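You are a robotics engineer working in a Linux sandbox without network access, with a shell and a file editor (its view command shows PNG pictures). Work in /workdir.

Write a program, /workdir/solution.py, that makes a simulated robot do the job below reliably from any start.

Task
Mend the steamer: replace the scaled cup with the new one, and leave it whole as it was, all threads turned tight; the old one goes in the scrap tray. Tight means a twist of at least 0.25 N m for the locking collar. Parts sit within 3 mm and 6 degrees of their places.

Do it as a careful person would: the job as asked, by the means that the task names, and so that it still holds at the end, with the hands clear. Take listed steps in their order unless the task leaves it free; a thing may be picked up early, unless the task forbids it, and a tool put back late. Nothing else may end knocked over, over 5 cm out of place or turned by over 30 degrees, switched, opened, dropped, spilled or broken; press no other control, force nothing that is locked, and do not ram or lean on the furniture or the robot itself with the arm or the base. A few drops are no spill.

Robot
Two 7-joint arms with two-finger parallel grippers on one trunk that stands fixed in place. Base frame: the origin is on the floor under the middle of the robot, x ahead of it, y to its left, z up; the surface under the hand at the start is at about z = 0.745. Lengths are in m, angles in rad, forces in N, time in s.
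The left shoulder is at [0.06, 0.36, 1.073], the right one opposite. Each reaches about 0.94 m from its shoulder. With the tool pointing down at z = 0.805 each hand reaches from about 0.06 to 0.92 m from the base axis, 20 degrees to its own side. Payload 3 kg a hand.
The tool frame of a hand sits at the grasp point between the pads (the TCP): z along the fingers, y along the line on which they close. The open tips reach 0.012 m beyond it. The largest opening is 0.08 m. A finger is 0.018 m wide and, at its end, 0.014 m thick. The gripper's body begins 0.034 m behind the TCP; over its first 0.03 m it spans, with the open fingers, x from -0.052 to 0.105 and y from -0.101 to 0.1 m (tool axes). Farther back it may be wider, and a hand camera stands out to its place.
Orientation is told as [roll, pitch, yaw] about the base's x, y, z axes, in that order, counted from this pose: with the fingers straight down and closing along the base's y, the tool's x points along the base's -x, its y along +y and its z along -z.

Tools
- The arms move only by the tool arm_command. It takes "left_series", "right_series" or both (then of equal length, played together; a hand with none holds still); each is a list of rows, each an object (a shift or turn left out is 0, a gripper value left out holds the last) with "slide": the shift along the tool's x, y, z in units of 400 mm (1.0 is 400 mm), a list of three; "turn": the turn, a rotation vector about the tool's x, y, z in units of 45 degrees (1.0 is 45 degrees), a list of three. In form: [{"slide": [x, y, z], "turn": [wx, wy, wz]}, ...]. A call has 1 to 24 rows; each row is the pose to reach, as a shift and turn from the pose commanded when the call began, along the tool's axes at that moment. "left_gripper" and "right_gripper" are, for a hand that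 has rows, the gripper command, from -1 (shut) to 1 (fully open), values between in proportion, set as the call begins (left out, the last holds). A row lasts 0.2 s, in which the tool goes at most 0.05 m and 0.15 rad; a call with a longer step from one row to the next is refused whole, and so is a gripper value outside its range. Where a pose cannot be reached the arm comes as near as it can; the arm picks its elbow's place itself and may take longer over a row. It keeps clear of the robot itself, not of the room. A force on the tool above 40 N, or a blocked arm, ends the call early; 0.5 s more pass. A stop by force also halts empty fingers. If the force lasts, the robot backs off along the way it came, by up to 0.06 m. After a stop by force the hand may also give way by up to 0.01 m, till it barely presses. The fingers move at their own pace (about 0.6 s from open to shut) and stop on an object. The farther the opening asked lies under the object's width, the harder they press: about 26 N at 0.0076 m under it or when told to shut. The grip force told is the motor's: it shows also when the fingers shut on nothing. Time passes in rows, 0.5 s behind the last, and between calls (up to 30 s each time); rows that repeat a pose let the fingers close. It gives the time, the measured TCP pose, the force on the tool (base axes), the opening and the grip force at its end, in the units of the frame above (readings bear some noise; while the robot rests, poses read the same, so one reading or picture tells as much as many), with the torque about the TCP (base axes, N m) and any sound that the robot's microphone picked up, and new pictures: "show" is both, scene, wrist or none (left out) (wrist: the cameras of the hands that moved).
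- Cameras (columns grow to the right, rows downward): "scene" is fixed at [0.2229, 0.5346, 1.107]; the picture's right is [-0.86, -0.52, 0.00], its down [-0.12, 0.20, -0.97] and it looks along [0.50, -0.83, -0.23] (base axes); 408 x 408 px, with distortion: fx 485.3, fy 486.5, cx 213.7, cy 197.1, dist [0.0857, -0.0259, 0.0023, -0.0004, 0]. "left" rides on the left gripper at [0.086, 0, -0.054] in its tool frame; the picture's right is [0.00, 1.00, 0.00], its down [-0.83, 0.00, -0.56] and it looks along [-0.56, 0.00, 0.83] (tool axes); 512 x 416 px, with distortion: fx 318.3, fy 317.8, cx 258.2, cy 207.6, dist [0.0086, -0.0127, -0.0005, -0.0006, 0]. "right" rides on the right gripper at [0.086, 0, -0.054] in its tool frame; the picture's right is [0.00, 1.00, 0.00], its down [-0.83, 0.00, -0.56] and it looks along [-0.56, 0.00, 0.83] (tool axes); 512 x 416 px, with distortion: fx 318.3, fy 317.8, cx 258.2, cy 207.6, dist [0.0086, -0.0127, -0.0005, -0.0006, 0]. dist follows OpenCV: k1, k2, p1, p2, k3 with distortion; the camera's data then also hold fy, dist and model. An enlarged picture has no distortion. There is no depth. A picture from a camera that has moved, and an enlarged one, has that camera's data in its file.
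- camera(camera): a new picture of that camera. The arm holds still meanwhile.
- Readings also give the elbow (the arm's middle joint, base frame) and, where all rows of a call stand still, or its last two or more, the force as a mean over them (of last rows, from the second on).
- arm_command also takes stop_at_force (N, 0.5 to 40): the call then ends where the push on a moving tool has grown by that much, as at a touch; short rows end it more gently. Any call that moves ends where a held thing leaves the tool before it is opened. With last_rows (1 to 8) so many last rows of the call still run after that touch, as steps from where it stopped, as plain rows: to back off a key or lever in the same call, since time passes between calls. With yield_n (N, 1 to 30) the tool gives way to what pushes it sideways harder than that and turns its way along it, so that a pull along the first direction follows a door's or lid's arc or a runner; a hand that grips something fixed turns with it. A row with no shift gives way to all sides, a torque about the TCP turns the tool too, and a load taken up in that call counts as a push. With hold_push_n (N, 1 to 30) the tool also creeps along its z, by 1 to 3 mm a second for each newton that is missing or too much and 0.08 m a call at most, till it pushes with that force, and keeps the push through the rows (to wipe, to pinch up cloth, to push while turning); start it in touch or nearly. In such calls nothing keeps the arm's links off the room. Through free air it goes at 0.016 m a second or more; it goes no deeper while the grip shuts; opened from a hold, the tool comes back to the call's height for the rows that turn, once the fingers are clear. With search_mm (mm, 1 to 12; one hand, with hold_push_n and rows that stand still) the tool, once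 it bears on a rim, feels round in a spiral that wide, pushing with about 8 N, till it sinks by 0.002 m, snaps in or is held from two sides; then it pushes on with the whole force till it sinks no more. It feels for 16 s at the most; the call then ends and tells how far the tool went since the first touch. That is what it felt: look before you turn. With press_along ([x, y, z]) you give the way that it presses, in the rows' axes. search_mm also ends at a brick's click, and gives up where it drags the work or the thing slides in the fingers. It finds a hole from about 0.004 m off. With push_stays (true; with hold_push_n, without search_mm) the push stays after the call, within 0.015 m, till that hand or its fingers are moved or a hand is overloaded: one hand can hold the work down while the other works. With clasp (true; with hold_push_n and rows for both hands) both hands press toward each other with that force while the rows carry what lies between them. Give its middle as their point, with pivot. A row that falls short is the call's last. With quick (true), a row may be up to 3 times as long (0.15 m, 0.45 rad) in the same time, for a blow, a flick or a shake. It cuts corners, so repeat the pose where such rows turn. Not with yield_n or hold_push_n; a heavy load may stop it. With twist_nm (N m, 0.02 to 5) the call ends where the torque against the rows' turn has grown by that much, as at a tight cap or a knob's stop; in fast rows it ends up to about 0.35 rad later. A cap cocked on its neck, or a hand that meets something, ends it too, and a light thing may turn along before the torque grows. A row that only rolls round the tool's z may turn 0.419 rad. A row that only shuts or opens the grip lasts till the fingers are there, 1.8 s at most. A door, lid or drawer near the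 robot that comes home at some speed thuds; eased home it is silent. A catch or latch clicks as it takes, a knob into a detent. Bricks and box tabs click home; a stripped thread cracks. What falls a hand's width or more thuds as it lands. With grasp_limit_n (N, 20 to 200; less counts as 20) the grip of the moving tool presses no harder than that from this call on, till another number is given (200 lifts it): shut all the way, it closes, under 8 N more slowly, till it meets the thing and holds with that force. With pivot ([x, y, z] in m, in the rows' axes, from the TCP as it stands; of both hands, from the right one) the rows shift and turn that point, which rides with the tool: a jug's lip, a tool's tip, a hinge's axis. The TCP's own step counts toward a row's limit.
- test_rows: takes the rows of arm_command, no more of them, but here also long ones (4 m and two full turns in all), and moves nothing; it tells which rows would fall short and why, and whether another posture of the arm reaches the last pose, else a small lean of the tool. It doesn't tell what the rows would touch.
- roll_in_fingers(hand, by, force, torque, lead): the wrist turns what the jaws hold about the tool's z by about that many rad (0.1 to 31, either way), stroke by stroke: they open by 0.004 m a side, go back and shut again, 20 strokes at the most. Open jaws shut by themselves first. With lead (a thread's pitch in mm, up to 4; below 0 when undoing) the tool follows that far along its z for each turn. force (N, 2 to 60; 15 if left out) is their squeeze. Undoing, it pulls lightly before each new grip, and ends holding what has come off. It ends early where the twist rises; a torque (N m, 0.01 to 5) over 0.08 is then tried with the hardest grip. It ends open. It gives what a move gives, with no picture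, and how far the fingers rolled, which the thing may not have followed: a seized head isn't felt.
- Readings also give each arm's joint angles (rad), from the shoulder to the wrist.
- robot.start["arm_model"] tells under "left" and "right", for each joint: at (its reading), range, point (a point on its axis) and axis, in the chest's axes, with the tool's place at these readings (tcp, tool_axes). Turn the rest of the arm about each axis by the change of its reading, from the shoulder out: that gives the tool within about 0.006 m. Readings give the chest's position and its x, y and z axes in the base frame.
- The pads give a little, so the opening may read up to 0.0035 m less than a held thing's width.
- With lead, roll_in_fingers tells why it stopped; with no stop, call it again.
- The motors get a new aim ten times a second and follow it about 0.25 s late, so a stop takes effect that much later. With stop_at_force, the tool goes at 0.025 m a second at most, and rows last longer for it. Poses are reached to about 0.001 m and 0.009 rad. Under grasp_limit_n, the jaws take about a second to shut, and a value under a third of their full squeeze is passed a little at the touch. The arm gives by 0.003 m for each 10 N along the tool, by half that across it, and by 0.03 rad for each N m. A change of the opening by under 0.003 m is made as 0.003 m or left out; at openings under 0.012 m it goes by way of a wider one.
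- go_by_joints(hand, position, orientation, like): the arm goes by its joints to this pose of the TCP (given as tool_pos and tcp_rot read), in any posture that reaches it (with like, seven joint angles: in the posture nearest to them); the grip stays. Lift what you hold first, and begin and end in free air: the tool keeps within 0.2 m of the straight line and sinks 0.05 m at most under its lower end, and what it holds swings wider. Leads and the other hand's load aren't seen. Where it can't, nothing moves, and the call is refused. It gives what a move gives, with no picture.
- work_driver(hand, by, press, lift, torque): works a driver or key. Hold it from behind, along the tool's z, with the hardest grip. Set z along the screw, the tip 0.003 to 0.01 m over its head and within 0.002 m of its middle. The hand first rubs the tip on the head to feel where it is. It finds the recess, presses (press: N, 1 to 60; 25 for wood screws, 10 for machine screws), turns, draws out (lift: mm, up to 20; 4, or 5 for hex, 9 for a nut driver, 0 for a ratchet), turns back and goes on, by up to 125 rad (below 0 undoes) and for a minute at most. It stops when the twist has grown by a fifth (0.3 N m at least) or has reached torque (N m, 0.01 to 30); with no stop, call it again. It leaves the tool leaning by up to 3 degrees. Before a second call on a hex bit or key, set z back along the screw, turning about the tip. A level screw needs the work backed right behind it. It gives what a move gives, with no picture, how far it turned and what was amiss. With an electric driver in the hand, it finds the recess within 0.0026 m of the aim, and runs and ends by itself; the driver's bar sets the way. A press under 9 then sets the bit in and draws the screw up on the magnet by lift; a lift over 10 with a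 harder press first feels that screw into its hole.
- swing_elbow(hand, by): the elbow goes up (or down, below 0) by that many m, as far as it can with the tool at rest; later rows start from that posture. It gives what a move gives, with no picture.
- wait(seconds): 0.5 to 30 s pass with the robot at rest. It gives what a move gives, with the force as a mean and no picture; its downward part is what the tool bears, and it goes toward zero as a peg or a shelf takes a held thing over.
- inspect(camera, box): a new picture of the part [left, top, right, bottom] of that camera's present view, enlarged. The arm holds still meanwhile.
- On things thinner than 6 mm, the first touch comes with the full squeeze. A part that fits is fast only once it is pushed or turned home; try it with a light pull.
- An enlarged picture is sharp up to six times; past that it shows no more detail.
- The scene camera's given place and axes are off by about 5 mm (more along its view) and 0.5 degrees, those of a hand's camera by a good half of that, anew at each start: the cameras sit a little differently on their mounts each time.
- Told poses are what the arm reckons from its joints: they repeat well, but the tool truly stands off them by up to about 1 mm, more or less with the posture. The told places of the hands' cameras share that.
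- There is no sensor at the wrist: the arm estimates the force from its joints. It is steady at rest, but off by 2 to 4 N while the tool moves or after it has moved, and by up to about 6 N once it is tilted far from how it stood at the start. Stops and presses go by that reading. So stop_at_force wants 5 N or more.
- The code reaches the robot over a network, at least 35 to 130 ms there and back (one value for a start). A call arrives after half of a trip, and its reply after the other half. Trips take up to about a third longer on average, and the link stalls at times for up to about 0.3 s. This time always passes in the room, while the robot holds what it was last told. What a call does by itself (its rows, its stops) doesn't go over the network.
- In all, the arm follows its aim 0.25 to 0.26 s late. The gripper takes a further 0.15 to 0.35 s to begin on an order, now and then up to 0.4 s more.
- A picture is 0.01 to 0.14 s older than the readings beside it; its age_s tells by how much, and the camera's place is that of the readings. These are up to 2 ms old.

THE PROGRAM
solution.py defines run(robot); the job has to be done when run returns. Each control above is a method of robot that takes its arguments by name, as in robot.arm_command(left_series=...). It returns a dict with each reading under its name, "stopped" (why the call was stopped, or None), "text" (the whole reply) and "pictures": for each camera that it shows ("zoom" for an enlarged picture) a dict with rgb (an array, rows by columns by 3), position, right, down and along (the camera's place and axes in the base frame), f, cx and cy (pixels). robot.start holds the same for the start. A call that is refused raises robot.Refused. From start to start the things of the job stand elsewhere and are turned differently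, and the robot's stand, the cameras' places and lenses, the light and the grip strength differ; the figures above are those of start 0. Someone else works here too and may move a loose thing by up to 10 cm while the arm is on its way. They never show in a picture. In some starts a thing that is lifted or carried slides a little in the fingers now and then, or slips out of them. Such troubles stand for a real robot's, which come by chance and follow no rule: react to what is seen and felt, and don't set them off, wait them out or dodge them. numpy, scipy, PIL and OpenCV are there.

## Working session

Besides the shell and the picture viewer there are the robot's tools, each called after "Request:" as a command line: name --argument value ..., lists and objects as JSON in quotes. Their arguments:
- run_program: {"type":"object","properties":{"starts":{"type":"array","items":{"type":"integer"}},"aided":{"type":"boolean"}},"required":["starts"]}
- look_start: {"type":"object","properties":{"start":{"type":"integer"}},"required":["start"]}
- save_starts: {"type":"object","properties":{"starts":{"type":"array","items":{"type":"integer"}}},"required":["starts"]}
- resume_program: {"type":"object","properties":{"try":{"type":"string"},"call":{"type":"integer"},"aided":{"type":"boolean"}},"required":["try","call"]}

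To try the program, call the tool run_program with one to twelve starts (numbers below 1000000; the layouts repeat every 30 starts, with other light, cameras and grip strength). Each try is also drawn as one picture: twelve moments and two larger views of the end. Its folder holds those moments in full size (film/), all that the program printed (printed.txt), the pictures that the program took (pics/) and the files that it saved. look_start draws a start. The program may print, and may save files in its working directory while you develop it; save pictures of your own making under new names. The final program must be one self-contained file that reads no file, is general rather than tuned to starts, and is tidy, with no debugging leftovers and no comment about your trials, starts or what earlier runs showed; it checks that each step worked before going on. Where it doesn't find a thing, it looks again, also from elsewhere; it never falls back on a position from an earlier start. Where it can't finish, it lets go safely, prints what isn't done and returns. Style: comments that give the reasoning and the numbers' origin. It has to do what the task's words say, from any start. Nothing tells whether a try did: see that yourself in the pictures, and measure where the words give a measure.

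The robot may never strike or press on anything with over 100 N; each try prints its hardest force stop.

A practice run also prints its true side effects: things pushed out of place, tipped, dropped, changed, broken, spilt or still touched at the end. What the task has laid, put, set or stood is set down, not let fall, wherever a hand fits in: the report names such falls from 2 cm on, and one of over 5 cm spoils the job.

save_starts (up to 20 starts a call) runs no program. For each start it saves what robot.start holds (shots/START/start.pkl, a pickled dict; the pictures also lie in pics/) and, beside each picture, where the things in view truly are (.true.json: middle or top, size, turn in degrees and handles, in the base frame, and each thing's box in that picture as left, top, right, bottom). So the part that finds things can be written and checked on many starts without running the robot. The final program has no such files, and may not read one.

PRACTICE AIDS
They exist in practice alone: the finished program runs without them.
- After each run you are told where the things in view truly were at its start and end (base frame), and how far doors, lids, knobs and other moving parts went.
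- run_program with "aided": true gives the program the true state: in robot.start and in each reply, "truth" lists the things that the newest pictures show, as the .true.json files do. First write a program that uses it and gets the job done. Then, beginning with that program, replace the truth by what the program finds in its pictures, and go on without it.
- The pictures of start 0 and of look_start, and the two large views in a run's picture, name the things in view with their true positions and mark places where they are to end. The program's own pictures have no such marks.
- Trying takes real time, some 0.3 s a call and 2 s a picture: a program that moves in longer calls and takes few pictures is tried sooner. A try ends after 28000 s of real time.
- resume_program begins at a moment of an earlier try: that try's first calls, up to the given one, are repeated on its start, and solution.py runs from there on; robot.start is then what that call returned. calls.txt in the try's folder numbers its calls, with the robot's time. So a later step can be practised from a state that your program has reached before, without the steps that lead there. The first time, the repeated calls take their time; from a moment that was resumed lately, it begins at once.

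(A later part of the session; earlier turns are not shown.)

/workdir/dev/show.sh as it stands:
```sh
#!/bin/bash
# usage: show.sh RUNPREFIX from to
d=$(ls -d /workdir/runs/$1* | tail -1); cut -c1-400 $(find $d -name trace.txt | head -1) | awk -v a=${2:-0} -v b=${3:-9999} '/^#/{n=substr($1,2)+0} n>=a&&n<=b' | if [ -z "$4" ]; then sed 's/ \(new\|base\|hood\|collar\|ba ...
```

```bash
cd /workdir; dev/show.sh 032_start12 288 323
```

```text
#288 426.1 l go<travel<look_at [0.3966 -0.0439 0.9272] [0.00 -0.00 -0.88] F [1 -0 1] Tz 0.04 w 0.0722 el 0.07 q[2.3 1.3 -1.6 2.2 1.3 1.5 -0.8] 
#289 pic left look_at<close_look<seek
       fit 0.33 [0.4085 -0.0523 0.7531]
       fit 0.96 [0.4084 -0.0590 0.7438]
#291 428.2 l go<travel<approach [0.4438 0.0054 0.8570] [-0.47 0.00 -0.51] F [-0 -1 3] Tz -0.06 w 0.0722 el 0.06 q[1.9 1.1 -1.4 2.2 1.6 1.5 -0.8] 
#292 429.9 l set_fingers<approach<grasp [0.4436 0.0051 0.8571] [-0.47 0.00 -0.51] F [-0 -1 3] Tz -0.04 w 0.03 el 0.06 q[1.9 1.1 -1.4 2.2 1.6 1.5 -0.8] 
#293 pic left approach<grasp<fetch
       fit 0.80 [0.4085 -0.0591 0.7433]
#294 432.8 l approach<grasp<fetch [0.4338 -0.0130 0.8155] [-0.47 0.00 -0.51] F [2 -1 3] Tz -0.07 w 0.03 el 0.05 q[1.9 1.2 -1.3 2.2 1.7 1.5 -0.8] 
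#295 434.1 l set_fingers<shut_on<grasp [0.4337 -0.0137 0.8164] [-0.48 0.00 -0.51] F [0 -2 4] Tz -0.20 w 0.004 el 0.05 q[1.9 1.2 -1.3 2.2 1.7 1.5 -0.8] 
#296 435.9 l go<fetch<put_in [0.4335 -0.0136 0.8404] [-0.47 0.00 -0.51] F [-1 -1 -0] Tz 0.09 w 0.0037 el 0.06 q[1.9 1.1 -1.4 2.2 1.7 1.5 -0.8] 
#297 437.9 l go<travel<pass_low [0.5602 0.0277 0.8409] [-0.48 0.01 -0.30] F [2 2 1] Tz -0.06 w 0.0037 el 0.06 q[1.6 1.2 -1.3 2.0 1.7 1.5 -0.7] 
#298 440.6 l go<travel<line_up [0.5595 0.0275 0.9859] [-0.47 0.00 -0.29] F [2 1 1] Tz -0.06 w 0.0037 el 0.07 q[1.7 1.1 -1.6 2.0 1.5 1.7 -0.6] 
#299 442.3 l go<travel<line_up [0.6693 0.0602 0.9889] [-0.48 -0.00 -0.16] F [0 -0 2] Tz 0.07 w 0.0037 el 0.10 q[1.3 1.1 -1.5 1.7 1.6 1.6 -0.4] 
#300 pic left line_up<put_on<put_in
       find_held 0.58 [0.6630 0.0094 0.9126] tilt 3.0  shift [-1.8 2.1 2.9]
       fit 0.88 [0.6638 0.0069 0.7527]
#301 443.7 l go<travel<line_up [0.6753 0.0587 0.9866] [-0.50 0.04 -0.18] F [0 1 1] Tz 0.00 w 0.0037 el 0.11 q[1.3 1.1 -1.4 1.6 1.5 1.7 -0.4] 
#302 444.9 l put_on<put_in<run [0.6749 0.0593 0.9794] [-0.50 0.05 -0.19] F [1 -0 0] Tz -0.14 w 0.0037 el 0.11 q[1.3 1.1 -1.4 1.6 1.6 1.7 -0.4] 
#303 446.1 l lower<put_on<put_in [0.6749 0.0591 0.9746] [-0.50 0.05 -0.19] F [1 1 2] Tz -0.03 w 0.0037 el 0.11 q[1.3 1.1 -1.4 1.6 1.6 1.7 -0.4] stopped in row 3 (left hand): force
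#304 447.4 l lower<put_on<put_in [0.6751 0.0593 0.9723] [-0.50 0.04 -0.18] F [2 -3 -1] Tz -0.17 w 0.004 el 0.11 q[1.3 1.1 -1.4 1.6 1.6 1.7 -0.4] stopped in row 4 (left hand): force
MISHAP the face hood has caught 7 mm short of its place
#305 449.0 l back_off<run<run [0.6745 0.0583 0.9725] [-0.50 0.04 -0.18] F [1 -2 1] Tz -0.14 w 0.0037 el 0.11 q[1.3 1.1 -1.4 1.6 1.6 1.7 -0.4] 
#306 450.8 l back_off<run<run [0.6747 0.0585 1.0127] [-0.50 0.04 -0.18] F [0 -1 -2] Tz -0.03 w 0.0037 el 0.11 q[1.3 1.1 -1.5 1.6 1.5 1.7 -0.4] 
#307 451.7 l go<travel<line_up [0.6750 0.0592 0.9914] [-0.50 0.04 -0.18] F [0 -0 -0] Tz -0.04 w 0.0037 el 0.11 q[1.3 1.1 -1.4 1.6 1.5 1.7 -0.4] 
#308 pic left line_up<put_on<put_in
       find_held 0.57 [0.6641 0.0070 0.9164] tilt 0.4  shift [-0.5 -0.2 0.1]
       fit 0.86 [0.6636 0.0071 0.7530]
#309 453.0 l go<travel<line_up [0.6751 0.0593 0.9862] [-0.50 0.05 -0.18] F [3 0 -0] Tz -0.04 w 0.0037 el 0.11 q[1.3 1.1 -1.4 1.6 1.5 1.7 -0.4] 
#310 454.2 l put_on<put_in<run [0.6743 0.0579 0.9800] [-0.50 0.05 -0.18] F [0 -0 1] Tz -0.07 w 0.0037 el 0.11 q[1.3 1.1 -1.4 1.6 1.5 1.7 -0.4] 
#311 455.9 l lower<put_on<put_in [0.6753 0.0582 0.9632] [-0.51 0.05 -0.18] F [0 -0 3] Tz 0.01 w 0.0037 el 0.11 q[1.3 1.1 -1.4 1.6 1.6 1.7 -0.4] 
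#312 457.1 l set_fingers<let_go<put_on [0.6752 0.0582 0.9620] [-0.50 0.05 -0.17] F [-0 -0 2] Tz 0.08 w 0.0297 el 0.11 q[1.3 1.1 -1.4 1.6 1.6 1.7 -0.4] 
#313 458.6 l go<let_go<put_on [0.6811 0.0800 1.0029] [-0.50 0.05 -0.17] F [-1 0 1] Tz 0.12 w 0.0297 el 0.12 q[1.2 1.1 -1.5 1.6 1.5 1.7 -0.4] 
press the hood home
#315 459.7 l go<travel<press_hood [0.6809 0.0799 1.0126] [-0.50 0.05 -0.17] F [2 0 1] Tz -0.10 w 0.0297 el 0.12 q[1.2 1.1 -1.5 1.6 1.5 1.7 -0.4] 
#316 461.5 l go<travel<press_hood [0.6629 0.0068 1.0131] [0.00 0.00 -0.53] F [1 1 2] Tz 0.11 w 0.0297 el 0.08 q[1.4 1.3 -1.6 1.4 1.3 1.6 -0.6] 
#317 462.4 l go<travel<press_hood [0.6637 0.0071 1.0031] [0.00 0.00 -0.53] F [0 -1 0] Tz 0.10 w 0.0297 el 0.08 q[1.4 1.3 -1.6 1.4 1.3 1.6 -0.6] 
#318 463.6 l set_fingers<press_hood<run [0.6638 0.0071 1.0031] [0.00 0.00 -0.53] F [0 -1 0] Tz 0.09 w 0.0698 el 0.08 q[1.4 1.3 -1.6 1.4 1.3 1.6 -0.6] 
#319 466.0 l press_hood<run<run [0.6640 0.0064 0.9697] [0.00 0.00 -0.53] F [0 -0 2] Tz 0.06 w 0.0695 el 0.07 q[1.4 1.3 -1.5 1.4 1.3 1.6 -0.6] stopped in row 9 (left hand): force
#320 468.5 l press<press_hood<run [0.6644 0.0070 0.9660] [0.00 -0.01 -0.53] F [-3 1 24] Tz 0.09 w 0.069 el 0.07 q[1.4 1.3 -1.5 1.5 1.3 1.6 -0.6] heard: snap
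#321 470.3 l press<press_hood<run [0.6641 0.0071 0.9663] [0.00 0.00 -0.53] F [2 1 1] Tz -0.13 w 0.0683 el 0.07 q[1.4 1.3 -1.5 1.4 1.3 1.6 -0.6] 
#322 471.8 l go<press_hood<run [0.6629 0.0070 1.0036] [0.00 0.00 -0.53] F [0 1 2] Tz 0.04 w 0.0698 el 0.08 q[1.4 1.2 -1.6 1.4 1.2 1.6 -0.5] 
clear the hands
#323 475.0 l go<travel<rest [0.3396 0.3793 1.1412] [-0.01 -0.00 0.00] F [0 0 2] Tz 0.08 w 0.0698 el 0.07 q[1.9 1.3 -2.5 2.6 0.7 1.8 -0.9] 
```

View /workdir/runs/032_start12/film.png

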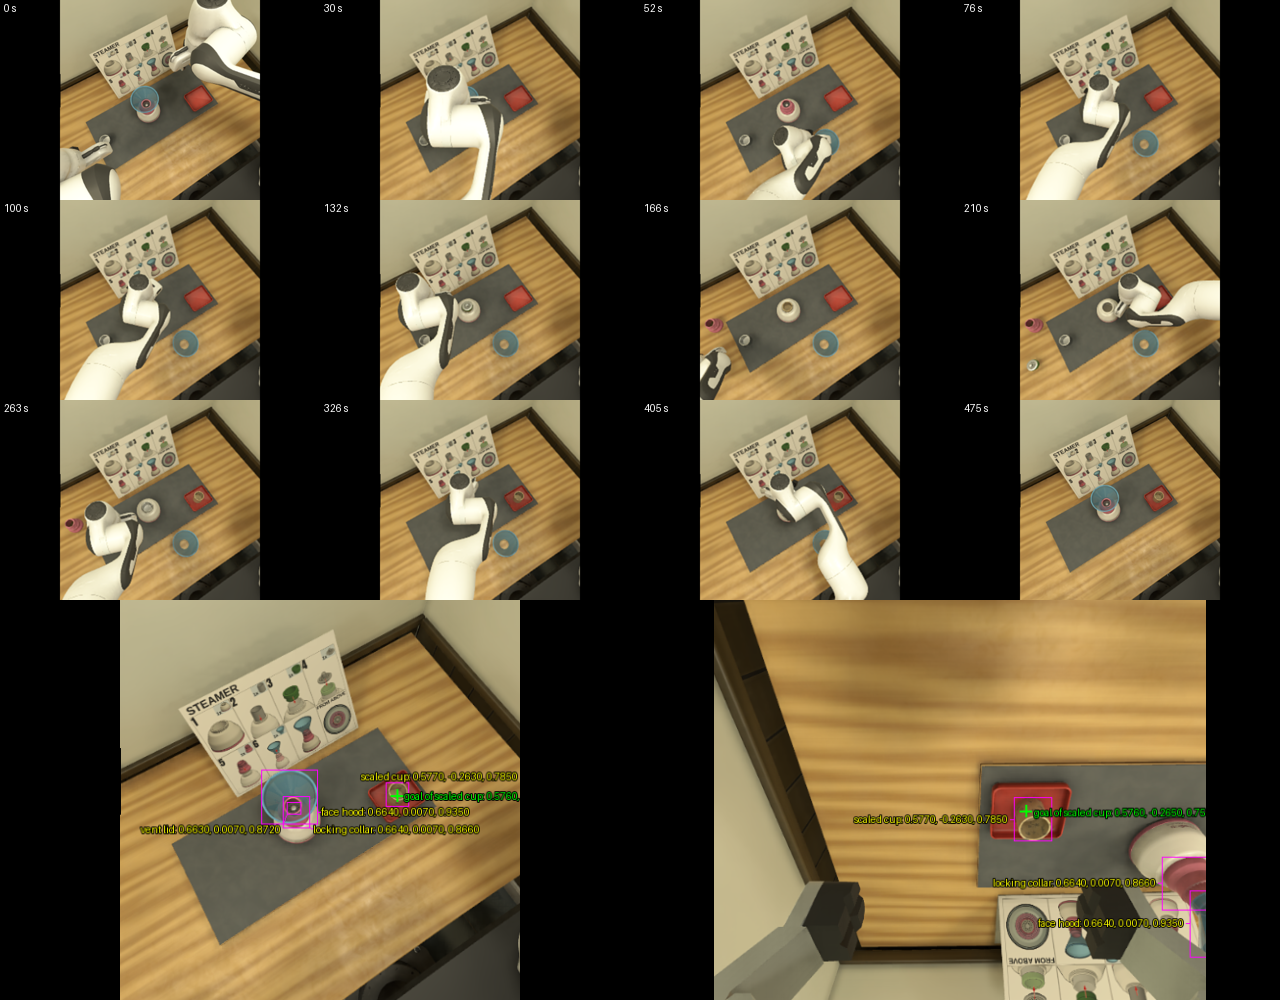

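```bash
cd /workdir; grep -E '^#[0-9]+ [0-9.]+ l ' runs/032_start12/trace.txt | awk '{print}' | sed -E 's/^(#[0-9]+) ([0-9.]+) l ([^ ]+) (\[[^]]*\]) (\[[^]]*\]).*el ([-0-9.]+) (q\[[^]]*\]).*/\1 \3 \4 \5 \6 \7/' | awk 'NR%4==0' | cut -c1-150
```

```text
#9 go<travel<look_at [0.6369 -0.0070 1.0078] [-0.00 0.00 0.77] 0.25 q[0.5 0.5 0.1 1.6 -0.1 1.1 1.4]
#17 go<travel<look_at [0.5816 0.0545 1.1185] [-0.00 0.00 -0.53] 0.31 q[0.2 0.1 0.3 1.8 -0.0 1.2 0.0]
#24 go<travel<approach [0.6710 0.0816 1.0012] [-0.46 0.00 -0.16] 0.33 q[0.0 0.4 0.4 1.7 0.4 0.9 -0.0]
#29 go<lift_off<fetch [0.6681 0.0609 0.9851] [-0.47 -0.00 -0.15] 0.32 q[0.0 0.5 0.4 1.8 0.4 0.9 -0.0]
#35 go<travel<set_down [0.4340 -0.0142 0.8427] [-0.48 -0.01 -0.49] 0.30 q[0.1 0.4 0.6 2.3 0.6 0.4 -0.4]
#40 go<let_go<set_down [0.4492 0.0043 0.8575] [-0.51 0.04 -0.52] 0.31 q[0.0 0.4 0.6 2.3 0.6 0.6 -0.4]
#46 approach<grip_collar<unscrew [0.6599 0.0101 0.8867] [-0.00 -0.00 3.07] 0.31 q[0.0 0.8 0.6 1.6 -0.5 1.0 -2.4]
#50 press<unscrew<fetch [0.6611 0.0106 0.8857] [0.00 0.01 -2.62] 0.29 q[0.1 0.7 0.5 1.6 -0.4 0.9 -1.8]
#54 roll<grip_collar<unscrew [0.6607 0.0098 0.8888] [0.00 0.00 -2.84] 0.30 q[0.1 0.7 0.6 1.6 -0.5 0.9 -2.1]
#58 roll<unscrew<fetch [0.6617 0.0105 0.8913] [-0.00 -0.00 0.59] 0.23 q[0.6 0.6 -0.1 1.6 0.0 0.9 1.1]
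#62 go<grip_collar<unscrew [0.6619 0.0109 0.8911] [0.00 0.00 3.08] 0.31 q[0.0 0.8 0.6 1.6 -0.5 1.0 -2.4]
#66 press<grip_collar<unscrew [0.6596 0.0087 0.8930] [-0.00 0.00 0.59] 0.23 q[0.6 0.6 -0.1 1.6 0.0 0.9 1.1]
#70 set_fingers<shut_on<grip_collar [0.6598 0.0096 0.8926] [0.01 0.00 3.08] 0.31 q[0.0 0.8 0.6 1.6 -0.5 1.0 -2.4]
#74 go<lift_off<fetch [0.6596 0.0094 0.9562] [0.00 0.00 0.59] 0.23 q[0.6 0.6 -0.1 1.6 0.0 1.0 1.1]
#81 go<set_down<carry_away [0.8008 0.3804 0.8169] [0.00 -0.00 0.04] 0.36 q[0.0 0.9 -0.1 1.3 0.1 0.9 -0.0]
#85 go<travel<look_at [0.6418 0.0195 0.9545] [0.00 0.01 -0.53] 0.26 q[0.4 0.5 0.1 1.7 -0.1 1.0 0.1]
#92 set_fingers<shut_on<grasp [0.6604 0.0094 0.8662] [0.00 0.00 -0.53] 0.24 q[0.4 0.7 0.1 1.6 -0.1 0.9 0.1]
#98 go<travel<set_down [0.6452 0.1785 0.8647] [0.01 0.01 -0.30] 0.30 q[0.2 0.5 0.1 2.0 -0.1 0.7 0.0]
#103 lower<set_down<carry_away [0.6203 0.4605 0.7744] [-0.01 0.02 0.18] 0.39 q[-0.1 0.6 -0.1 2.1 0.1 0.5 -0.1]
#142 go<travel<look_at [0.6228 0.2725 0.8859] [0.00 0.00 -0.15] 0.34 q[0.1 0.3 0.1 2.1 -0.0 0.7 0.0]
#149 set_fingers<shut_on<grasp [0.6354 0.2722 0.8072] [-0.01 -0.00 -0.15] 0.33 q[0.1 0.5 0.1 2.1 -0.0 0.5 0.0]
#153 go<travel<line_up [0.6603 0.0095 0.9086] [-0.00 0.00 -0.52] 0.25 q[0.4 0.6 0.2 1.6 -0.1 0.9 0.1]
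#158 set_fingers<let_go<put_on [0.6601 0.0096 0.8521] [-0.00 0.01 -0.52] 0.25 q[0.4 0.7 0.2 1.6 -0.1 0.8 0.1]
#162 go<travel<look_at [0.6170 0.4589 0.8766] [-0.00 -0.00 0.18] 0.38 q[-0.1 0.3 -0.1 2.2 0.0 0.6 -0.0]
#169 set_fingers<shut_on<grasp [0.6196 0.4600 0.7736] [0.00 0.01 0.18] 0.39 q[-0.1 0.6 -0.1 2.1 0.1 0.5 -0.1]
#173 go<travel<line_up [0.6609 0.0094 0.8973] [0.00 0.00 -0.53] 0.25 q[0.4 0.6 0.2 1.6 -0.1 0.9 0.1]
#178 set_fingers<let_go<put_on [0.6598 0.0101 0.8655] [0.00 0.01 -0.53] 0.24 q[0.4 0.7 0.2 1.6 -0.1 0.9 0.1]
#182 go<travel<look_at [0.7912 0.3800 0.8977] [0.00 0.00 0.03] 0.36 q[-0.0 0.8 -0.0 1.4 0.0 1.0 -0.0]
#189 set_fingers<shut_on<grasp [0.8003 0.3798 0.8024] [-0.00 -0.00 0.03] 0.36 q[-0.0 0.9 -0.0 1.3 0.0 0.9 -0.0]
#193 go<travel<line_up [0.6604 0.0089 0.9593] [-0.00 -0.00 -0.53] 0.26 q[0.4 0.6 0.2 1.6 -0.1 1.0 0.1]
#198 set_fingers<let_go<put_on [0.6606 0.0094 0.8926] [-0.00 -0.01 -0.53] 0.25 q[0.4 0.6 0.2 1.6 -0.1 0.9 0.1]
#203 set_fingers<approach<grip_collar [0.6614 0.0092 0.9335] [0.01 0.00 0.59] 0.23 q[0.5 0.6 -0.0 1.6 0.0 1.0 1.1]
#208 roll<screw_down<run [0.6607 0.0093 0.8910] [0.00 0.00 3.07] 0.31 q[0.0 0.8 0.7 1.6 -0.5 1.0 -2.4]
#212 go<grip_collar<screw_down [0.6599 0.0090 0.8909] [0.01 -0.00 0.57] 0.23 q[0.5 0.6 -0.0 1.6 0.0 0.9 1.1]
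#216 press<grip_collar<screw_down [0.6617 0.0088 0.8892] [0.01 0.01 3.06] 0.31 q[0.0 0.8 0.6 1.6 -0.5 1.0 -2.4]
#220 set_fingers<shut_on<grip_collar [0.6614 0.0098 0.8895] [-0.00 -0.00 0.59] 0.23 q[0.6 0.7 -0.0 1.6 0.0 0.9 1.1]
#224 set_fingers<grip_collar<screw_down [0.6605 0.0092 0.8876] [0.00 0.00 3.07] 0.31 q[0.0 0.8 0.6 1.6 -0.5 1.0 -2.4]
#228 press<screw_down<run [0.6611 0.0087 0.8864] [-0.01 -0.01 0.57] 0.23 q[0.6 0.7 -0.0 1.6 0.0 0.9 1.1]
#232 roll<tighten<screw_down [0.6613 0.0086 0.8861] [0.00 -0.01 0.19] 0.23 q[0.5 0.7 0.0 1.6 -0.0 0.9 0.7]
#236 roll<tighten<screw_down [0.6616 0.0085 0.8860] [0.00 -0.01 0.14] 0.24 q[0.5 0.7 0.0 1.6 -0.0 0.9 0.7]
#240 roll<tighten<screw_down [0.6620 0.0083 0.8860] [0.00 -0.01 0.09] 0.24 q[0.5 0.7 0.1 1.6 -0.1 0.9 0.7]
#244 roll<tighten<screw_down [0.6622 0.0082 0.8860] [0.00 -0.01 0.05] 0.24 q[0.5 0.7 0.1 1.6 -0.1 0.9 0.6]
#248 roll<tighten<screw_down [0.6624 0.0081 0.8858] [0.00 -0.01 -0.00] 0.24 q[0.5 0.7 0.1 1.6 -0.1 0.9 0.6]
#252 roll<tighten<screw_down [0.6626 0.0080 0.8858] [0.00 -0.01 -0.05] 0.24 q[0.5 0.7 0.1 1.6 -0.1 0.9 0.5]
#256 roll<tighten<screw_down [0.6628 0.0081 0.8857] [0.00 -0.01 -0.10] 0.24 q[0.5 0.7 0.1 1.6 -0.1 0.9 0.5]
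#260 roll<tighten<screw_down [0.6629 0.0080 0.8857] [0.00 -0.01 -0.15] 0.24 q[0.4 0.7 0.1 1.6 -0.1 0.9 0.4]
#264 roll<tighten<screw_down [0.6631 0.0080 0.8857] [0.00 -0.01 -0.20] 0.24 q[0.4 0.7 0.1 1.6 -0.1 0.9 0.4]
#268 roll<tighten<screw_down [0.6632 0.0079 0.8856] [0.00 -0.01 -0.24] 0.24 q[0.4 0.7 0.1 1.6 -0.1 0.9 0.3]
#272 set_fingers<grip_collar<screw_down [0.6630 0.0078 0.8855] [0.00 -0.01 -0.27] 0.24 q[0.4 0.7 0.1 1.6 -0.1 0.9 0.3]
#276 press<screw_down<run [0.6627 0.0090 0.8860] [-0.01 0.00 2.14] 0.06 q[1.4 1.6 -1.6 1.5 1.6 1.6 2.1]
#280 roll<tighten<screw_down [0.6637 0.0089 0.8855] [-0.00 0.01 1.75] 0.06 q[1.4 1.5 -1.6 1.5 1.5 1.6 1.7]
#284 set_fingers<let_go<screw_down [0.6634 0.0087 0.8869] [-0.00 0.01 1.71] 0.06 q[1.4 1.5 -1.6 1.5 1.5 1.6 1.6]
#288 go<travel<look_at [0.3966 -0.0439 0.9272] [0.00 -0.00 -0.88] 0.07 q[2.3 1.3 -1.6 2.2 1.3 1.5 -0.8]
#295 set_fingers<shut_on<grasp [0.4337 -0.0137 0.8164] [-0.48 0.00 -0.51] 0.05 q[1.9 1.2 -1.3 2.2 1.7 1.5 -0.8]
#299 go<travel<line_up [0.6693 0.0602 0.9889] [-0.48 -0.00 -0.16] 0.10 q[1.3 1.1 -1.5 1.7 1.6 1.6 -0.4]
#304 lower<put_on<put_in [0.6751 0.0593 0.9723] [-0.50 0.04 -0.18] 0.11 q[1.3 1.1 -1.4 1.6 1.6 1.7 -0.4]
#309 go<travel<line_up [0.6751 0.0593 0.9862] [-0.50 0.05 -0.18] 0.11 q[1.3 1.1 -1.4 1.6 1.5 1.7 -0.4]
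#313 go<let_go<put_on [0.6811 0.0800 1.0029] [-0.50 0.05 -0.17] 0.12 q[1.2 1.1 -1.5 1.6 1.5 1.7 -0.4]
#318 set_fingers<press_hood<run [0.6638 0.0071 1.0031] [0.00 0.00 -0.53] 0.08 q[1.4 1.3 -1.6 1.4 1.3 1.6 -0.6]
#322 go<press_hood<run [0.6629 0.0070 1.0036] [0.00 0.00 -0.53] 0.08 q[1.4 1.2 -1.6 1.4 1.2 1.6 -0.5]
```

```bash
cd /workdir; dev/show.sh 032_start12 226 286 | sed -E 's/ el .* q/ q/' | cut -c1-230; for r in 032_start15 032_start2 032_start5; do echo $r; grep -E 'tighten<' runs/$r/trace.txt | sed -E 's/^(#[0-9]+) ([0-9.]+) . ([^ ]+) (\[[^]]*\]) \[[^ ]* [^ ]* ([^]]*)\].*Tz ([^ ]*) .*/\5:\6/' | tr '\n' ' '; echo; done
```

```text
#226 353.3 l go<grip_collar<screw_down [0.6604 0.0088 0.8876] [-0.00 -0.00 0.58] F [2 1 -0] Tz 0.14 w 0.0722 q[0.6 0.7 -0.0 1.6 0.0 0.9 1.1] 
#227 355.0 l set_fingers<shut_on<grip_collar [0.6605 0.0087 0.8876] [-0.00 -0.00 0.58] F [2 0 -0] Tz 0.14 w 0.053 q[0.6 0.7 -0.0 1.6 0.0 0.9 1.1] 
#228 356.7 l press<screw_down<run [0.6611 0.0087 0.8864] [-0.01 -0.01 0.57] F [-7 7 23] Tz 0.02 w 0.0527 q[0.6 0.7 -0.0 1.6 0.0 0.9 1.1] 
#229 358.1 l roll<tighten<screw_down [0.6611 0.0086 0.8862] [0.00 -0.01 0.38] F [-10 8 24] Tz -0.05 w 0.0527 q[0.5 0.7 0.0 1.6 -0.0 0.9 0.9] 
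#230 359.6 l roll<tighten<screw_down [0.6612 0.0087 0.8862] [0.00 -0.01 0.21] F [-4 3 6] Tz 0.05 w 0.0527 q[0.5 0.7 0.0 1.6 -0.0 0.9 0.8] stopped in row 3 (left hand): the torque grew by the amount asked; the com
#231 360.6 l roll<tighten<screw_down [0.6612 0.0086 0.8861] [0.00 -0.01 0.20] F [-10 7 23] Tz 0.22 w 0.0527 q[0.5 0.7 0.0 1.6 -0.0 0.9 0.8] 
#232 361.5 l roll<tighten<screw_down [0.6613 0.0086 0.8861] [0.00 -0.01 0.19] F [-10 7 24] Tz 0.25 w 0.0527 q[0.5 0.7 0.0 1.6 -0.0 0.9 0.7] 
#233 362.5 l roll<tighten<screw_down [0.6614 0.0086 0.8861] [0.00 -0.01 0.18] F [-6 5 22] Tz 0.08 w 0.0527 q[0.5 0.7 0.0 1.6 -0.0 0.9 0.7] 
#234 363.4 l roll<tighten<screw_down [0.6615 0.0086 0.8860] [0.00 -0.01 0.17] F [-8 6 24] Tz 0.15 w 0.0527 q[0.5 0.7 0.0 1.6 -0.0 0.9 0.7] 
#235 364.4 l roll<tighten<screw_down [0.6615 0.0085 0.8860] [0.00 -0.01 0.16] F [-8 6 23] Tz 0.08 w 0.0527 q[0.5 0.7 0.0 1.6 -0.0 0.9 0.7] 
#236 365.3 l roll<tighten<screw_down [0.6616 0.0085 0.8860] [0.00 -0.01 0.14] F [-8 8 25] Tz 0.07 w 0.0527 q[0.5 0.7 0.0 1.6 -0.0 0.9 0.7] 
#237 366.3 l roll<tighten<screw_down [0.6617 0.0085 0.8860] [0.00 -0.01 0.13] F [-8 7 24] Tz 0.02 w 0.0527 q[0.5 0.7 0.0 1.6 -0.0 0.9 0.7] 
#238 367.2 l roll<tighten<screw_down [0.6618 0.0084 0.8860] [0.00 -0.01 0.11] F [-7 7 24] Tz -0.03 w 0.0527 q[0.5 0.7 0.1 1.6 -0.1 0.9 0.7] 
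#239 368.2 l roll<tighten<screw_down [0.6619 0.0084 0.8860] [0.00 -0.01 0.10] F [-8 8 24] Tz 0.07 w 0.0527 q[0.5 0.7 0.1 1.6 -0.1 0.9 0.7] 
#240 369.1 l roll<tighten<screw_down [0.6620 0.0083 0.8860] [0.00 -0.01 0.09] F [-8 8 25] Tz 0.13 w 0.0527 q[0.5 0.7 0.1 1.6 -0.1 0.9 0.7] 
#241 370.1 l roll<tighten<screw_down [0.6621 0.0083 0.8860] [0.00 -0.01 0.08] F [-9 8 24] Tz 0.04 w 0.0527 q[0.5 0.7 0.1 1.6 -0.1 0.9 0.6] 
#242 371.1 l roll<tighten<screw_down [0.6622 0.0082 0.8860] [0.00 -0.01 0.07] F [-9 8 23] Tz 0.07 w 0.0527 q[0.5 0.7 0.1 1.6 -0.1 0.9 0.6] 
#243 372.0 l roll<tighten<screw_down [0.6622 0.0082 0.8860] [0.00 -0.01 0.06] F [-7 6 23] Tz 0.09 w 0.0527 q[0.5 0.7 0.1 1.6 -0.1 0.9 0.6] 
#244 372.9 l roll<tighten<screw_down [0.6622 0.0082 0.8860] [0.00 -0.01 0.05] F [-9 5 23] Tz 0.13 w 0.0527 q[0.5 0.7 0.1 1.6 -0.1 0.9 0.6] 
#245 373.9 l roll<tighten<screw_down [0.6622 0.0082 0.8859] [0.00 -0.01 0.04] F [-9 5 24] Tz 0.22 w 0.0527 q[0.5 0.7 0.1 1.6 -0.1 0.9 0.6] 
#246 374.9 l roll<tighten<screw_down [0.6623 0.0081 0.8859] [0.00 -0.01 0.02] F [-8 4 24] Tz 0.10 w 0.0527 q[0.5 0.7 0.1 1.6 -0.1 0.9 0.6] 
#247 375.8 l roll<tighten<screw_down [0.6623 0.0081 0.8858] [0.00 -0.01 0.01] F [-9 3 25] Tz 0.11 w 0.0527 q[0.5 0.7 0.1 1.6 -0.1 0.9 0.6] 
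#248 376.8 l roll<tighten<screw_down [0.6624 0.0081 0.8858] [0.00 -0.01 -0.00] F [-8 3 25] Tz 0.18 w 0.0527 q[0.5 0.7 0.1 1.6 -0.1 0.9 0.6] 
#249 377.7 l roll<tighten<screw_down [0.6625 0.0081 0.8858] [0.00 -0.01 -0.01] F [-7 2 24] Tz 0.16 w 0.0527 q[0.5 0.7 0.1 1.6 -0.1 0.9 0.6] 
#250 378.7 l roll<tighten<screw_down [0.6625 0.0081 0.8858] [0.00 -0.01 -0.03] F [-7 3 23] Tz 0.16 w 0.0527 q[0.5 0.7 0.1 1.6 -0.1 0.9 0.5] 
#251 379.6 l roll<tighten<screw_down [0.6626 0.0080 0.8858] [0.00 -0.01 -0.04] F [-7 3 25] Tz 0.22 w 0.0527 q[0.5 0.7 0.1 1.6 -0.1 0.9 0.5] 
#252 380.6 l roll<tighten<screw_down [0.6626 0.0080 0.8858] [0.00 -0.01 -0.05] F [-8 3 25] Tz 0.19 w 0.0527 q[0.5 0.7 0.1 1.6 -0.1 0.9 0.5] 
#253 381.5 l roll<tighten<screw_down [0.6627 0.0080 0.8858] [0.00 -0.01 -0.07] F [-7 4 24] Tz 0.11 w 0.0527 q[0.5 0.7 0.1 1.6 -0.1 0.9 0.5] 
#254 382.5 l roll<tighten<screw_down [0.6627 0.0079 0.8858] [0.00 -0.01 -0.07] F [-8 5 26] Tz 0.04 w 0.0527 q[0.5 0.7 0.1 1.6 -0.1 0.9 0.5] 
#255 383.4 l roll<tighten<screw_down [0.6627 0.0079 0.8858] [0.00 -0.01 -0.09] F [-6 5 23] Tz 0.01 w 0.0527 q[0.5 0.7 0.1 1.6 -0.1 0.9 0.5] 
#256 384.4 l roll<tighten<screw_down [0.6628 0.0081 0.8857] [0.00 -0.01 -0.10] F [-5 5 25] Tz 0.05 w 0.0527 q[0.5 0.7 0.1 1.6 -0.1 0.9 0.5] 
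#257 385.4 l roll<tighten<screw_down [0.6629 0.0081 0.8857] [0.00 -0.01 -0.11] F [-5 4 24] Tz 0.00 w 0.0527 q[0.5 0.7 0.1 1.6 -0.1 0.9 0.5] 
#258 386.3 l roll<tighten<screw_down [0.6629 0.0080 0.8857] [0.00 -0.01 -0.12] F [-3 5 23] Tz -0.03 w 0.0527 q[0.4 0.7 0.1 1.6 -0.1 0.9 0.5] 
#259 387.3 l roll<tighten<screw_down [0.6629 0.0080 0.8857] [0.00 -0.01 -0.14] F [-3 6 23] Tz 0.06 w 0.0527 q[0.4 0.7 0.1 1.6 -0.1 0.9 0.4] 
#260 388.2 l roll<tighten<screw_down [0.6629 0.0080 0.8857] [0.00 -0.01 -0.15] F [-1 4 24] Tz 0.05 w 0.0527 q[0.4 0.7 0.1 1.6 -0.1 0.9 0.4] 
#261 389.2 l roll<tighten<screw_down [0.6630 0.0080 0.8857] [0.00 -0.01 -0.16] F [-2 4 25] Tz 0.05 w 0.0527 q[0.4 0.7 0.1 1.6 -0.1 0.9 0.4] 
#262 390.1 l roll<tighten<screw_down [0.6630 0.0080 0.8857] [0.00 -0.01 -0.17] F [-1 4 23] Tz 0.13 w 0.0527 q[0.4 0.7 0.1 1.6 -0.1 0.9 0.4] 
#263 391.1 l roll<tighten<screw_down [0.6630 0.0080 0.8857] [0.00 -0.01 -0.18] F [-1 4 23] Tz 0.10 w 0.0527 q[0.4 0.7 0.1 1.6 -0.1 0.9 0.4] 
#264 392.0 l roll<tighten<screw_down [0.6631 0.0080 0.8857] [0.00 -0.01 -0.20] F [-2 4 25] Tz 0.17 w 0.0527 q[0.4 0.7 0.1 1.6 -0.1 0.9 0.4] 
#265 393.0 l roll<tighten<screw_down [0.6631 0.0080 0.8857] [0.00 -0.01 -0.21] F [-2 4 25] Tz 0.19 w 0.0527 q[0.4 0.7 0.1 1.6 -0.1 0.9 0.4] 
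#266 393.9 l roll<tighten<screw_down [0.6631 0.0080 0.8857] [0.00 -0.01 -0.22] F [-2 3 23] Tz 0.17 w 0.0527 q[0.4 0.7 0.1 1.6 -0.1 0.9 0.4] 
#267 394.9 l roll<tighten<screw_down [0.6632 0.0080 0.8856] [0.00 -0.01 -0.23] F [-2 4 24] Tz 0.20 w 0.0527 q[0.4 0.7 0.1 1.6 -0.1 0.9 0.4] 
#268 395.9 l roll<tighten<screw_down [0.6632 0.0079 0.8856] [0.00 -0.01 -0.24] F [-3 4 25] Tz 0.29 w 0.0527 q[0.4 0.7 0.1 1.6 -0.1 0.9 0.3] 
#269 396.8 l roll<tighten<screw_down [0.6632 0.0079 0.8856] [0.00 -0.01 -0.25] F [-2 3 23] Tz 0.32 w 0.0527 q[0.4 0.7 0.1 1.6 -0.1 0.9 0.3] 
#270 397.8 l roll<tighten<screw_down [0.6633 0.0079 0.8856] [0.00 -0.01 -0.27] F [-3 4 24] Tz 0.25 w 0.0527 q[0.4 0.7 0.1 1.6 -0.1 0.9 0.3] 
#271 399.5 l press<grip_collar<screw_down [0.6629 0.0079 0.8857] [0.00 -0.01 -0.27] F [5 -2 2] Tz 0.09 w 0.0527 q[0.4 0.7 0.1 1.6 -0.1 0.9 0.3] 
#272 401.1 l set_fingers<grip_collar<screw_down [0.6630 0.0078 0.8855] [0.00 -0.01 -0.27] F [-0 -0 2] Tz 0.11 w 0.0717 q[0.4 0.7 0.1 1.6 -0.1 0.9 0.3] 
#273 404.1 l roll<grip_collar<screw_down [0.6619 0.0082 0.8861] [-0.01 -0.00 2.14] F [1 2 3] Tz 0.11 w 0.0717 q[1.4 1.6 -1.6 1.5 1.6 1.6 2.1] left hand out of reach, approached as far as the arm can: row 7 (row 7
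#274 404.9 l go<grip_collar<screw_down [0.6620 0.0084 0.8860] [-0.01 -0.00 2.14] F [1 2 2] Tz 0.13 w 0.0717 q[1.4 1.6 -1.6 1.5 1.6 1.6 2.1] left hand out of reach, approached as far as the arm can: row 1 (row 1: 
#275 406.6 l set_fingers<shut_on<grip_collar [0.6626 0.0090 0.8862] [-0.01 0.00 2.14] F [5 2 2] Tz 0.19 w 0.054 q[1.4 1.6 -1.6 1.5 1.6 1.6 2.1] 
#276 408.4 l press<screw_down<run [0.6627 0.0090 0.8860] [-0.01 0.00 2.14] F [0 4 25] Tz 0.14 w 0.054 q[1.4 1.6 -1.6 1.5 1.6 1.6 2.1] 
#277 409.7 l roll<tighten<screw_down [0.6631 0.0091 0.8859] [-0.01 0.01 1.95] F [-2 3 24] Tz 0.28 w 0.054 q[1.4 1.6 -1.6 1.5 1.6 1.6 1.9] 
#278 411.2 l roll<tighten<screw_down [0.6636 0.0089 0.8856] [-0.00 0.01 1.75] F [2 -1 2] Tz 0.08 w 0.0542 q[1.4 1.5 -1.6 1.5 1.5 1.6 1.7] stopped in row 4 (left hand): the torque grew by the amount asked; the com
#279 412.1 l roll<tighten<screw_down [0.6636 0.0089 0.8856] [-0.00 0.00 1.75] F [-3 1 21] Tz 0.31 w 0.0542 q[1.4 1.5 -1.6 1.5 1.5 1.6 1.7] 
#280 413.1 l roll<tighten<screw_down [0.6637 0.0089 0.8855] [-0.00 0.01 1.75] F [-4 1 25] Tz 0.61 w 0.0542 q[1.4 1.5 -1.6 1.5 1.5 1.6 1.7] 
#281 414.0 l roll<tighten<screw_down [0.6637 0.0088 0.8855] [-0.00 0.01 1.75] F [-4 1 25] Tz 0.82 w 0.0542 q[1.4 1.5 -1.6 1.5 1.5 1.6 1.7] 
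#282 415.0 l roll<tighten<screw_down [0.6638 0.0088 0.8855] [-0.00 0.01 1.74] F [-4 1 25] Tz 1.06 w 0.0542 q[1.4 1.5 -1.6 1.5 1.5 1.6 1.7] 
#283 416.7 l press<screw_down<run [0.6637 0.0088 0.8856] [-0.00 0.01 1.72] F [0 -0 1] Tz 0.55 w 0.0542 q[1.4 1.5 -1.6 1.5 1.5 1.6 1.6] 
#284 417.9 l set_fingers<let_go<screw_down [0.6634 0.0087 0.8869] [-0.00 0.01 1.71] F [1 2 2] Tz 0.11 w 0.0722 q[1.4 1.5 -1.6 1.5 1.5 1.6 1.6] 
#285 419.2 l go<let_go<screw_down [0.6634 0.0089 0.9274] [-0.00 0.01 1.71] F [-2 -1 1] Tz 0.10 w 0.0722 q[1.4 1.4 -1.6 1.5 1.4 1.6 1.6] 
put on the face hood
#286 420.2 l go<travel<look_at [0.6632 0.0090 0.9318] [-0.00 0.01 1.71] F [0 -0 0] Tz 0.11 w 0.0722 q[1.4 1.4 -1.6 1.5 1.4 1.6 1.6] 
032_start15
2.85:0.09 2.09:-0.10 2.09:0.26 2.08:0.41 2.07:0.44 2.06:0.51 2.05:0.51 2.04:0.53 2.02:0.49 2.01:0.55 2.00:0.53 1.99:0.52 1.98:0.41 1.97:0.55 1.96:0.53 1.94:0.57 1.93:0.52 1.92:0.51 1.91:0.48 1.90:0.46 1.88:0.49 1.87:0.50 1.87:0.81 
032_start2
0.57:0.20 -0.35:-0.10 -0.35:0.29 -0.35:0.45 -0.37:0.41 -0.37:0.40 -0.38:0.45 -0.40:0.45 -0.41:0.51 -0.42:0.49 -0.44:0.43 -0.45:0.44 -0.46:0.49 -0.47:0.50 -0.48:0.73 -0.48:0.83 
032_start5
2.94:0.21 2.10:0.04 2.10:0.31 2.10:0.47 2.09:0.50 2.07:0.55 2.06:0.55 2.05:0.54 2.04:0.57 2.03:0.50 2.01:0.45 2.00:0.46 1.98:0.45 1.98:0.45 1.96:0.45 1.95:0.51 1.95:0.52 1.93:0.48 1.92:0.64 1.92:0.84 
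```

```bash
cd /workdir; cat dev/x4.py; cat dev/x3.py | head -40; dev/show.sh 032_start15 44 62 | cut -c1-170; grep -n "calibrate" runs/031_start15/trace.txt | head
```

```text
def run(robot):
    global _LOUD; _LOUD=True
    print(_f(robot.start['left_joint angles'],2),robot.start['left_elbow'])

def run(robot):
    arm=Arm(robot,'left'); job=Job(robot)
    job.right.go(np.array([0.34,-0.38,1.14]),facing(0)); arm.go(np.array([0.55,0.3,1.0]),facing(0))
    shown=set()
    def test(place,frame):
        hi=np.r_[place[:2],0.95]
        rows=[row((p-arm.place)@arm.frame,turn_of(arm.frame.T@frame)) for p in (hi,place)]
        o=robot.test_rows(left_series=rows)
        t=o['text']; key=''.join(c for c in t if c.isalpha())
        if key not in shown and len(shown)<7: shown.add(key); print(list(o.keys()),t)
        return '.' if 'short' not in t or 'no row' in t or 'none' in t else 'B' if 'body' in t else 'x'
    for name,part in (('vert',job.basket),('hood',job.hood)):
        out=[]
        for x in np.arange(0.3,0.61,0.05):
            line=''
            for y in np.arange(0.6,-0.31,-0.1):
                foot=np.array([x,y,TABLE]); line+=test(*job.grip_pose(part,foot,arm.heading(foot),0.0))+' '
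            out.append('%.2f '%x+line)
        print(name); print('\n'.join(out))
#44 64.6 r set_fingers<approach<grip_collar [0.7605 -0.0913 0.9273] [-0.00 -0.00 -0.75] F [-1 -0 3] Tz 0.15 w 0.0721 el -0.25 q[0.4 0.8 -0.1 1.3 0.0 1.1 1.1] 
#45 pic right approach<grip_collar<unscrew
       fit 0.86 [0.7609 -0.0915 0.7527]
#46 67.4 r approach<grip_collar<unscrew [0.7607 -0.0915 0.8869] [-0.00 -0.00 -0.75] F [-2 -2 2] Tz 0.19 w 0.0721 el -0.25 q[0.4 0.8 -0.1 1.3 0.0 1.0 1.1] 
#47 69.1 r set_fingers<shut_on<grip_collar [0.7606 -0.0915 0.8870] [-0.00 -0.00 -0.74] F [-2 -2 2] Tz 0.16 w 0.0543 el -0.25 q[0.4 0.8 -0.0 1.3 0.0 1.0 1.1] 
#48 70.9 r press<unscrew<fetch [0.7609 -0.0914 0.8869] [-0.00 -0.00 -0.74] F [-11 -6 25] Tz 0.17 w 0.0543 el -0.25 q[0.4 0.8 -0.1 1.3 0.0 1.0 1.1] 
#49 73.8 r roll<unscrew<fetch [0.7617 -0.0911 0.8861] [0.00 -0.01 -0.15] F [-10 -3 23] Tz 0.09 w 0.054 el -0.26 q[0.3 0.8 0.1 1.3 -0.1 1.0 0.5] 
#50 75.6 r press<unscrew<fetch [0.7617 -0.0911 0.8861] [0.00 -0.01 -0.15] F [-4 -0 10] Tz 0.13 w 0.054 el -0.26 q[0.3 0.8 0.1 1.3 -0.0 1.0 0.5] 
#51 79.6 r roll<unscrew<fetch [0.7606 -0.0910 0.8878] [0.00 0.00 3.05] F [-8 -3 10] Tz -0.14 w 0.054 el -0.32 q[-0.0 0.9 0.6 1.2 -0.5 1.1 -2.5] 
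#52 81.4 r press<grip_collar<unscrew [0.7606 -0.0910 0.8879] [0.00 0.00 3.05] F [-5 -1 0] Tz -0.12 w 0.054 el -0.32 q[-0.0 0.9 0.6 1.2 -0.5 1.1 -2.5] 
#53 82.4 r set_fingers<grip_collar<unscrew [0.7606 -0.0911 0.8878] [0.00 0.00 3.06] F [-2 -1 -1] Tz -0.12 w 0.0721 el -0.32 q[-0.0 0.9 0.6 1.2 -0.5 1.1 -2.5] 
#54 84.8 r roll<grip_collar<unscrew [0.7615 -0.0911 0.8873] [0.01 0.00 -0.37] F [-2 -1 2] Tz 0.13 w 0.0721 el -0.26 q[0.4 0.8 -0.0 1.3 0.0 1.0 0.7] 
#55 86.4 r go<grip_collar<unscrew [0.7598 -0.0913 0.8891] [-0.00 0.00 -0.74] F [1 -1 1] Tz 0.10 w 0.0721 el -0.25 q[0.4 0.8 -0.1 1.3 0.1 1.0 1.1] 
#56 88.1 r set_fingers<shut_on<grip_collar [0.7605 -0.0905 0.8890] [-0.01 0.00 -0.74] F [3 1 1] Tz 0.18 w 0.054 el -0.25 q[0.4 0.8 -0.1 1.3 0.1 1.0 1.1] 
#57 90.0 r press<unscrew<fetch [0.7605 -0.0905 0.8890] [-0.01 0.00 -0.73] F [-1 0 11] Tz 0.19 w 0.054 el -0.25 q[0.4 0.8 -0.1 1.3 0.1 1.0 1.1] 
#58 94.4 r roll<unscrew<fetch [0.7618 -0.0912 0.8909] [-0.01 0.01 3.06] F [-0 1 8] Tz 0.06 w 0.054 el -0.32 q[-0.0 0.9 0.6 1.3 -0.5 1.1 -2.5] 
#59 96.2 r press<grip_collar<unscrew [0.7618 -0.0913 0.8910] [-0.01 0.00 3.06] F [0 2 0] Tz 0.05 w 0.054 el -0.32 q[-0.0 0.9 0.6 1.3 -0.5 1.1 -2.5] 
#60 97.4 r set_fingers<grip_collar<unscrew [0.7601 -0.0914 0.8894] [0.01 0.00 3.06] F [-3 0 -0] Tz 0.03 w 0.0721 el -0.32 q[-0.0 0.9 0.6 1.2 -0.5 1.1 -2.5] 
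#61 99.8 r roll<grip_collar<unscrew [0.7602 -0.0909 0.8894] [-0.00 -0.01 -0.36] F [0 -1 -1] Tz -0.02 w 0.0721 el -0.25 q[0.4 0.8 -0.0 1.3 0.0 1.0 0.7] 
#62 101.4 r go<grip_collar<unscrew [0.7621 -0.0915 0.8899] [-0.00 0.00 -0.74] F [-1 -1 2] Tz 0.13 w 0.0721 el -0.25 q[0.4 0.8 -0.1 1.3 0.1 1.0 1.1] 
15:#9 pic right look_at<calibrate<arm_for new=[0.684 0.191 0.781]y-165 collar=[0.760 -0.090 0.866]y-90 hood=[0.760 -0.090 0.935]y-90 base=[0.760 -0.090 0.796]y-90 tray=[0.675 -0.365 0.765]y-90
19:#12 pic right look_at<calibrate<arm_for new=[0.684 0.191 0.781]y-165 collar=[0.760 -0.090 0.866]y-90 hood=[0.760 -0.090 0.935]y-90 base=[0.760 -0.090 0.796]y-90 tray=[0.675 -0.365 0.765]y-90
22:#14 pic right look_at<calibrate<arm_for new=[0.684 0.191 0.781]y-165 collar=[0.760 -0.090 0.866]y-90 hood=[0.760 -0.090 0.935]y-90 base=[0.760 -0.090 0.796]y-90 tray=[0.675 -0.365 0.765]y-90
25:#16 pic right look_at<calibrate<arm_for new=[0.684 0.191 0.781]y-165 collar=[0.760 -0.090 0.866]y-90 hood=[0.760 -0.090 0.935]y-90 base=[0.760 -0.090 0.796]y-90 tray=[0.675 -0.365 0.765]y-90
28:#18 pic right look_at<calibrate<arm_for new=[0.684 0.191 0.781]y-165 collar=[0.760 -0.090 0.866]y-90 hood=[0.760 -0.090 0.935]y-90 base=[0.760 -0.090 0.796]y-90 tray=[0.675 -0.365 0.765]y-90
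30:       calibrate 0.76 [1.8 -0.0 -0.8 0.5 1.9 -1.9] [0.7610 -0.0913 0.7532]
```

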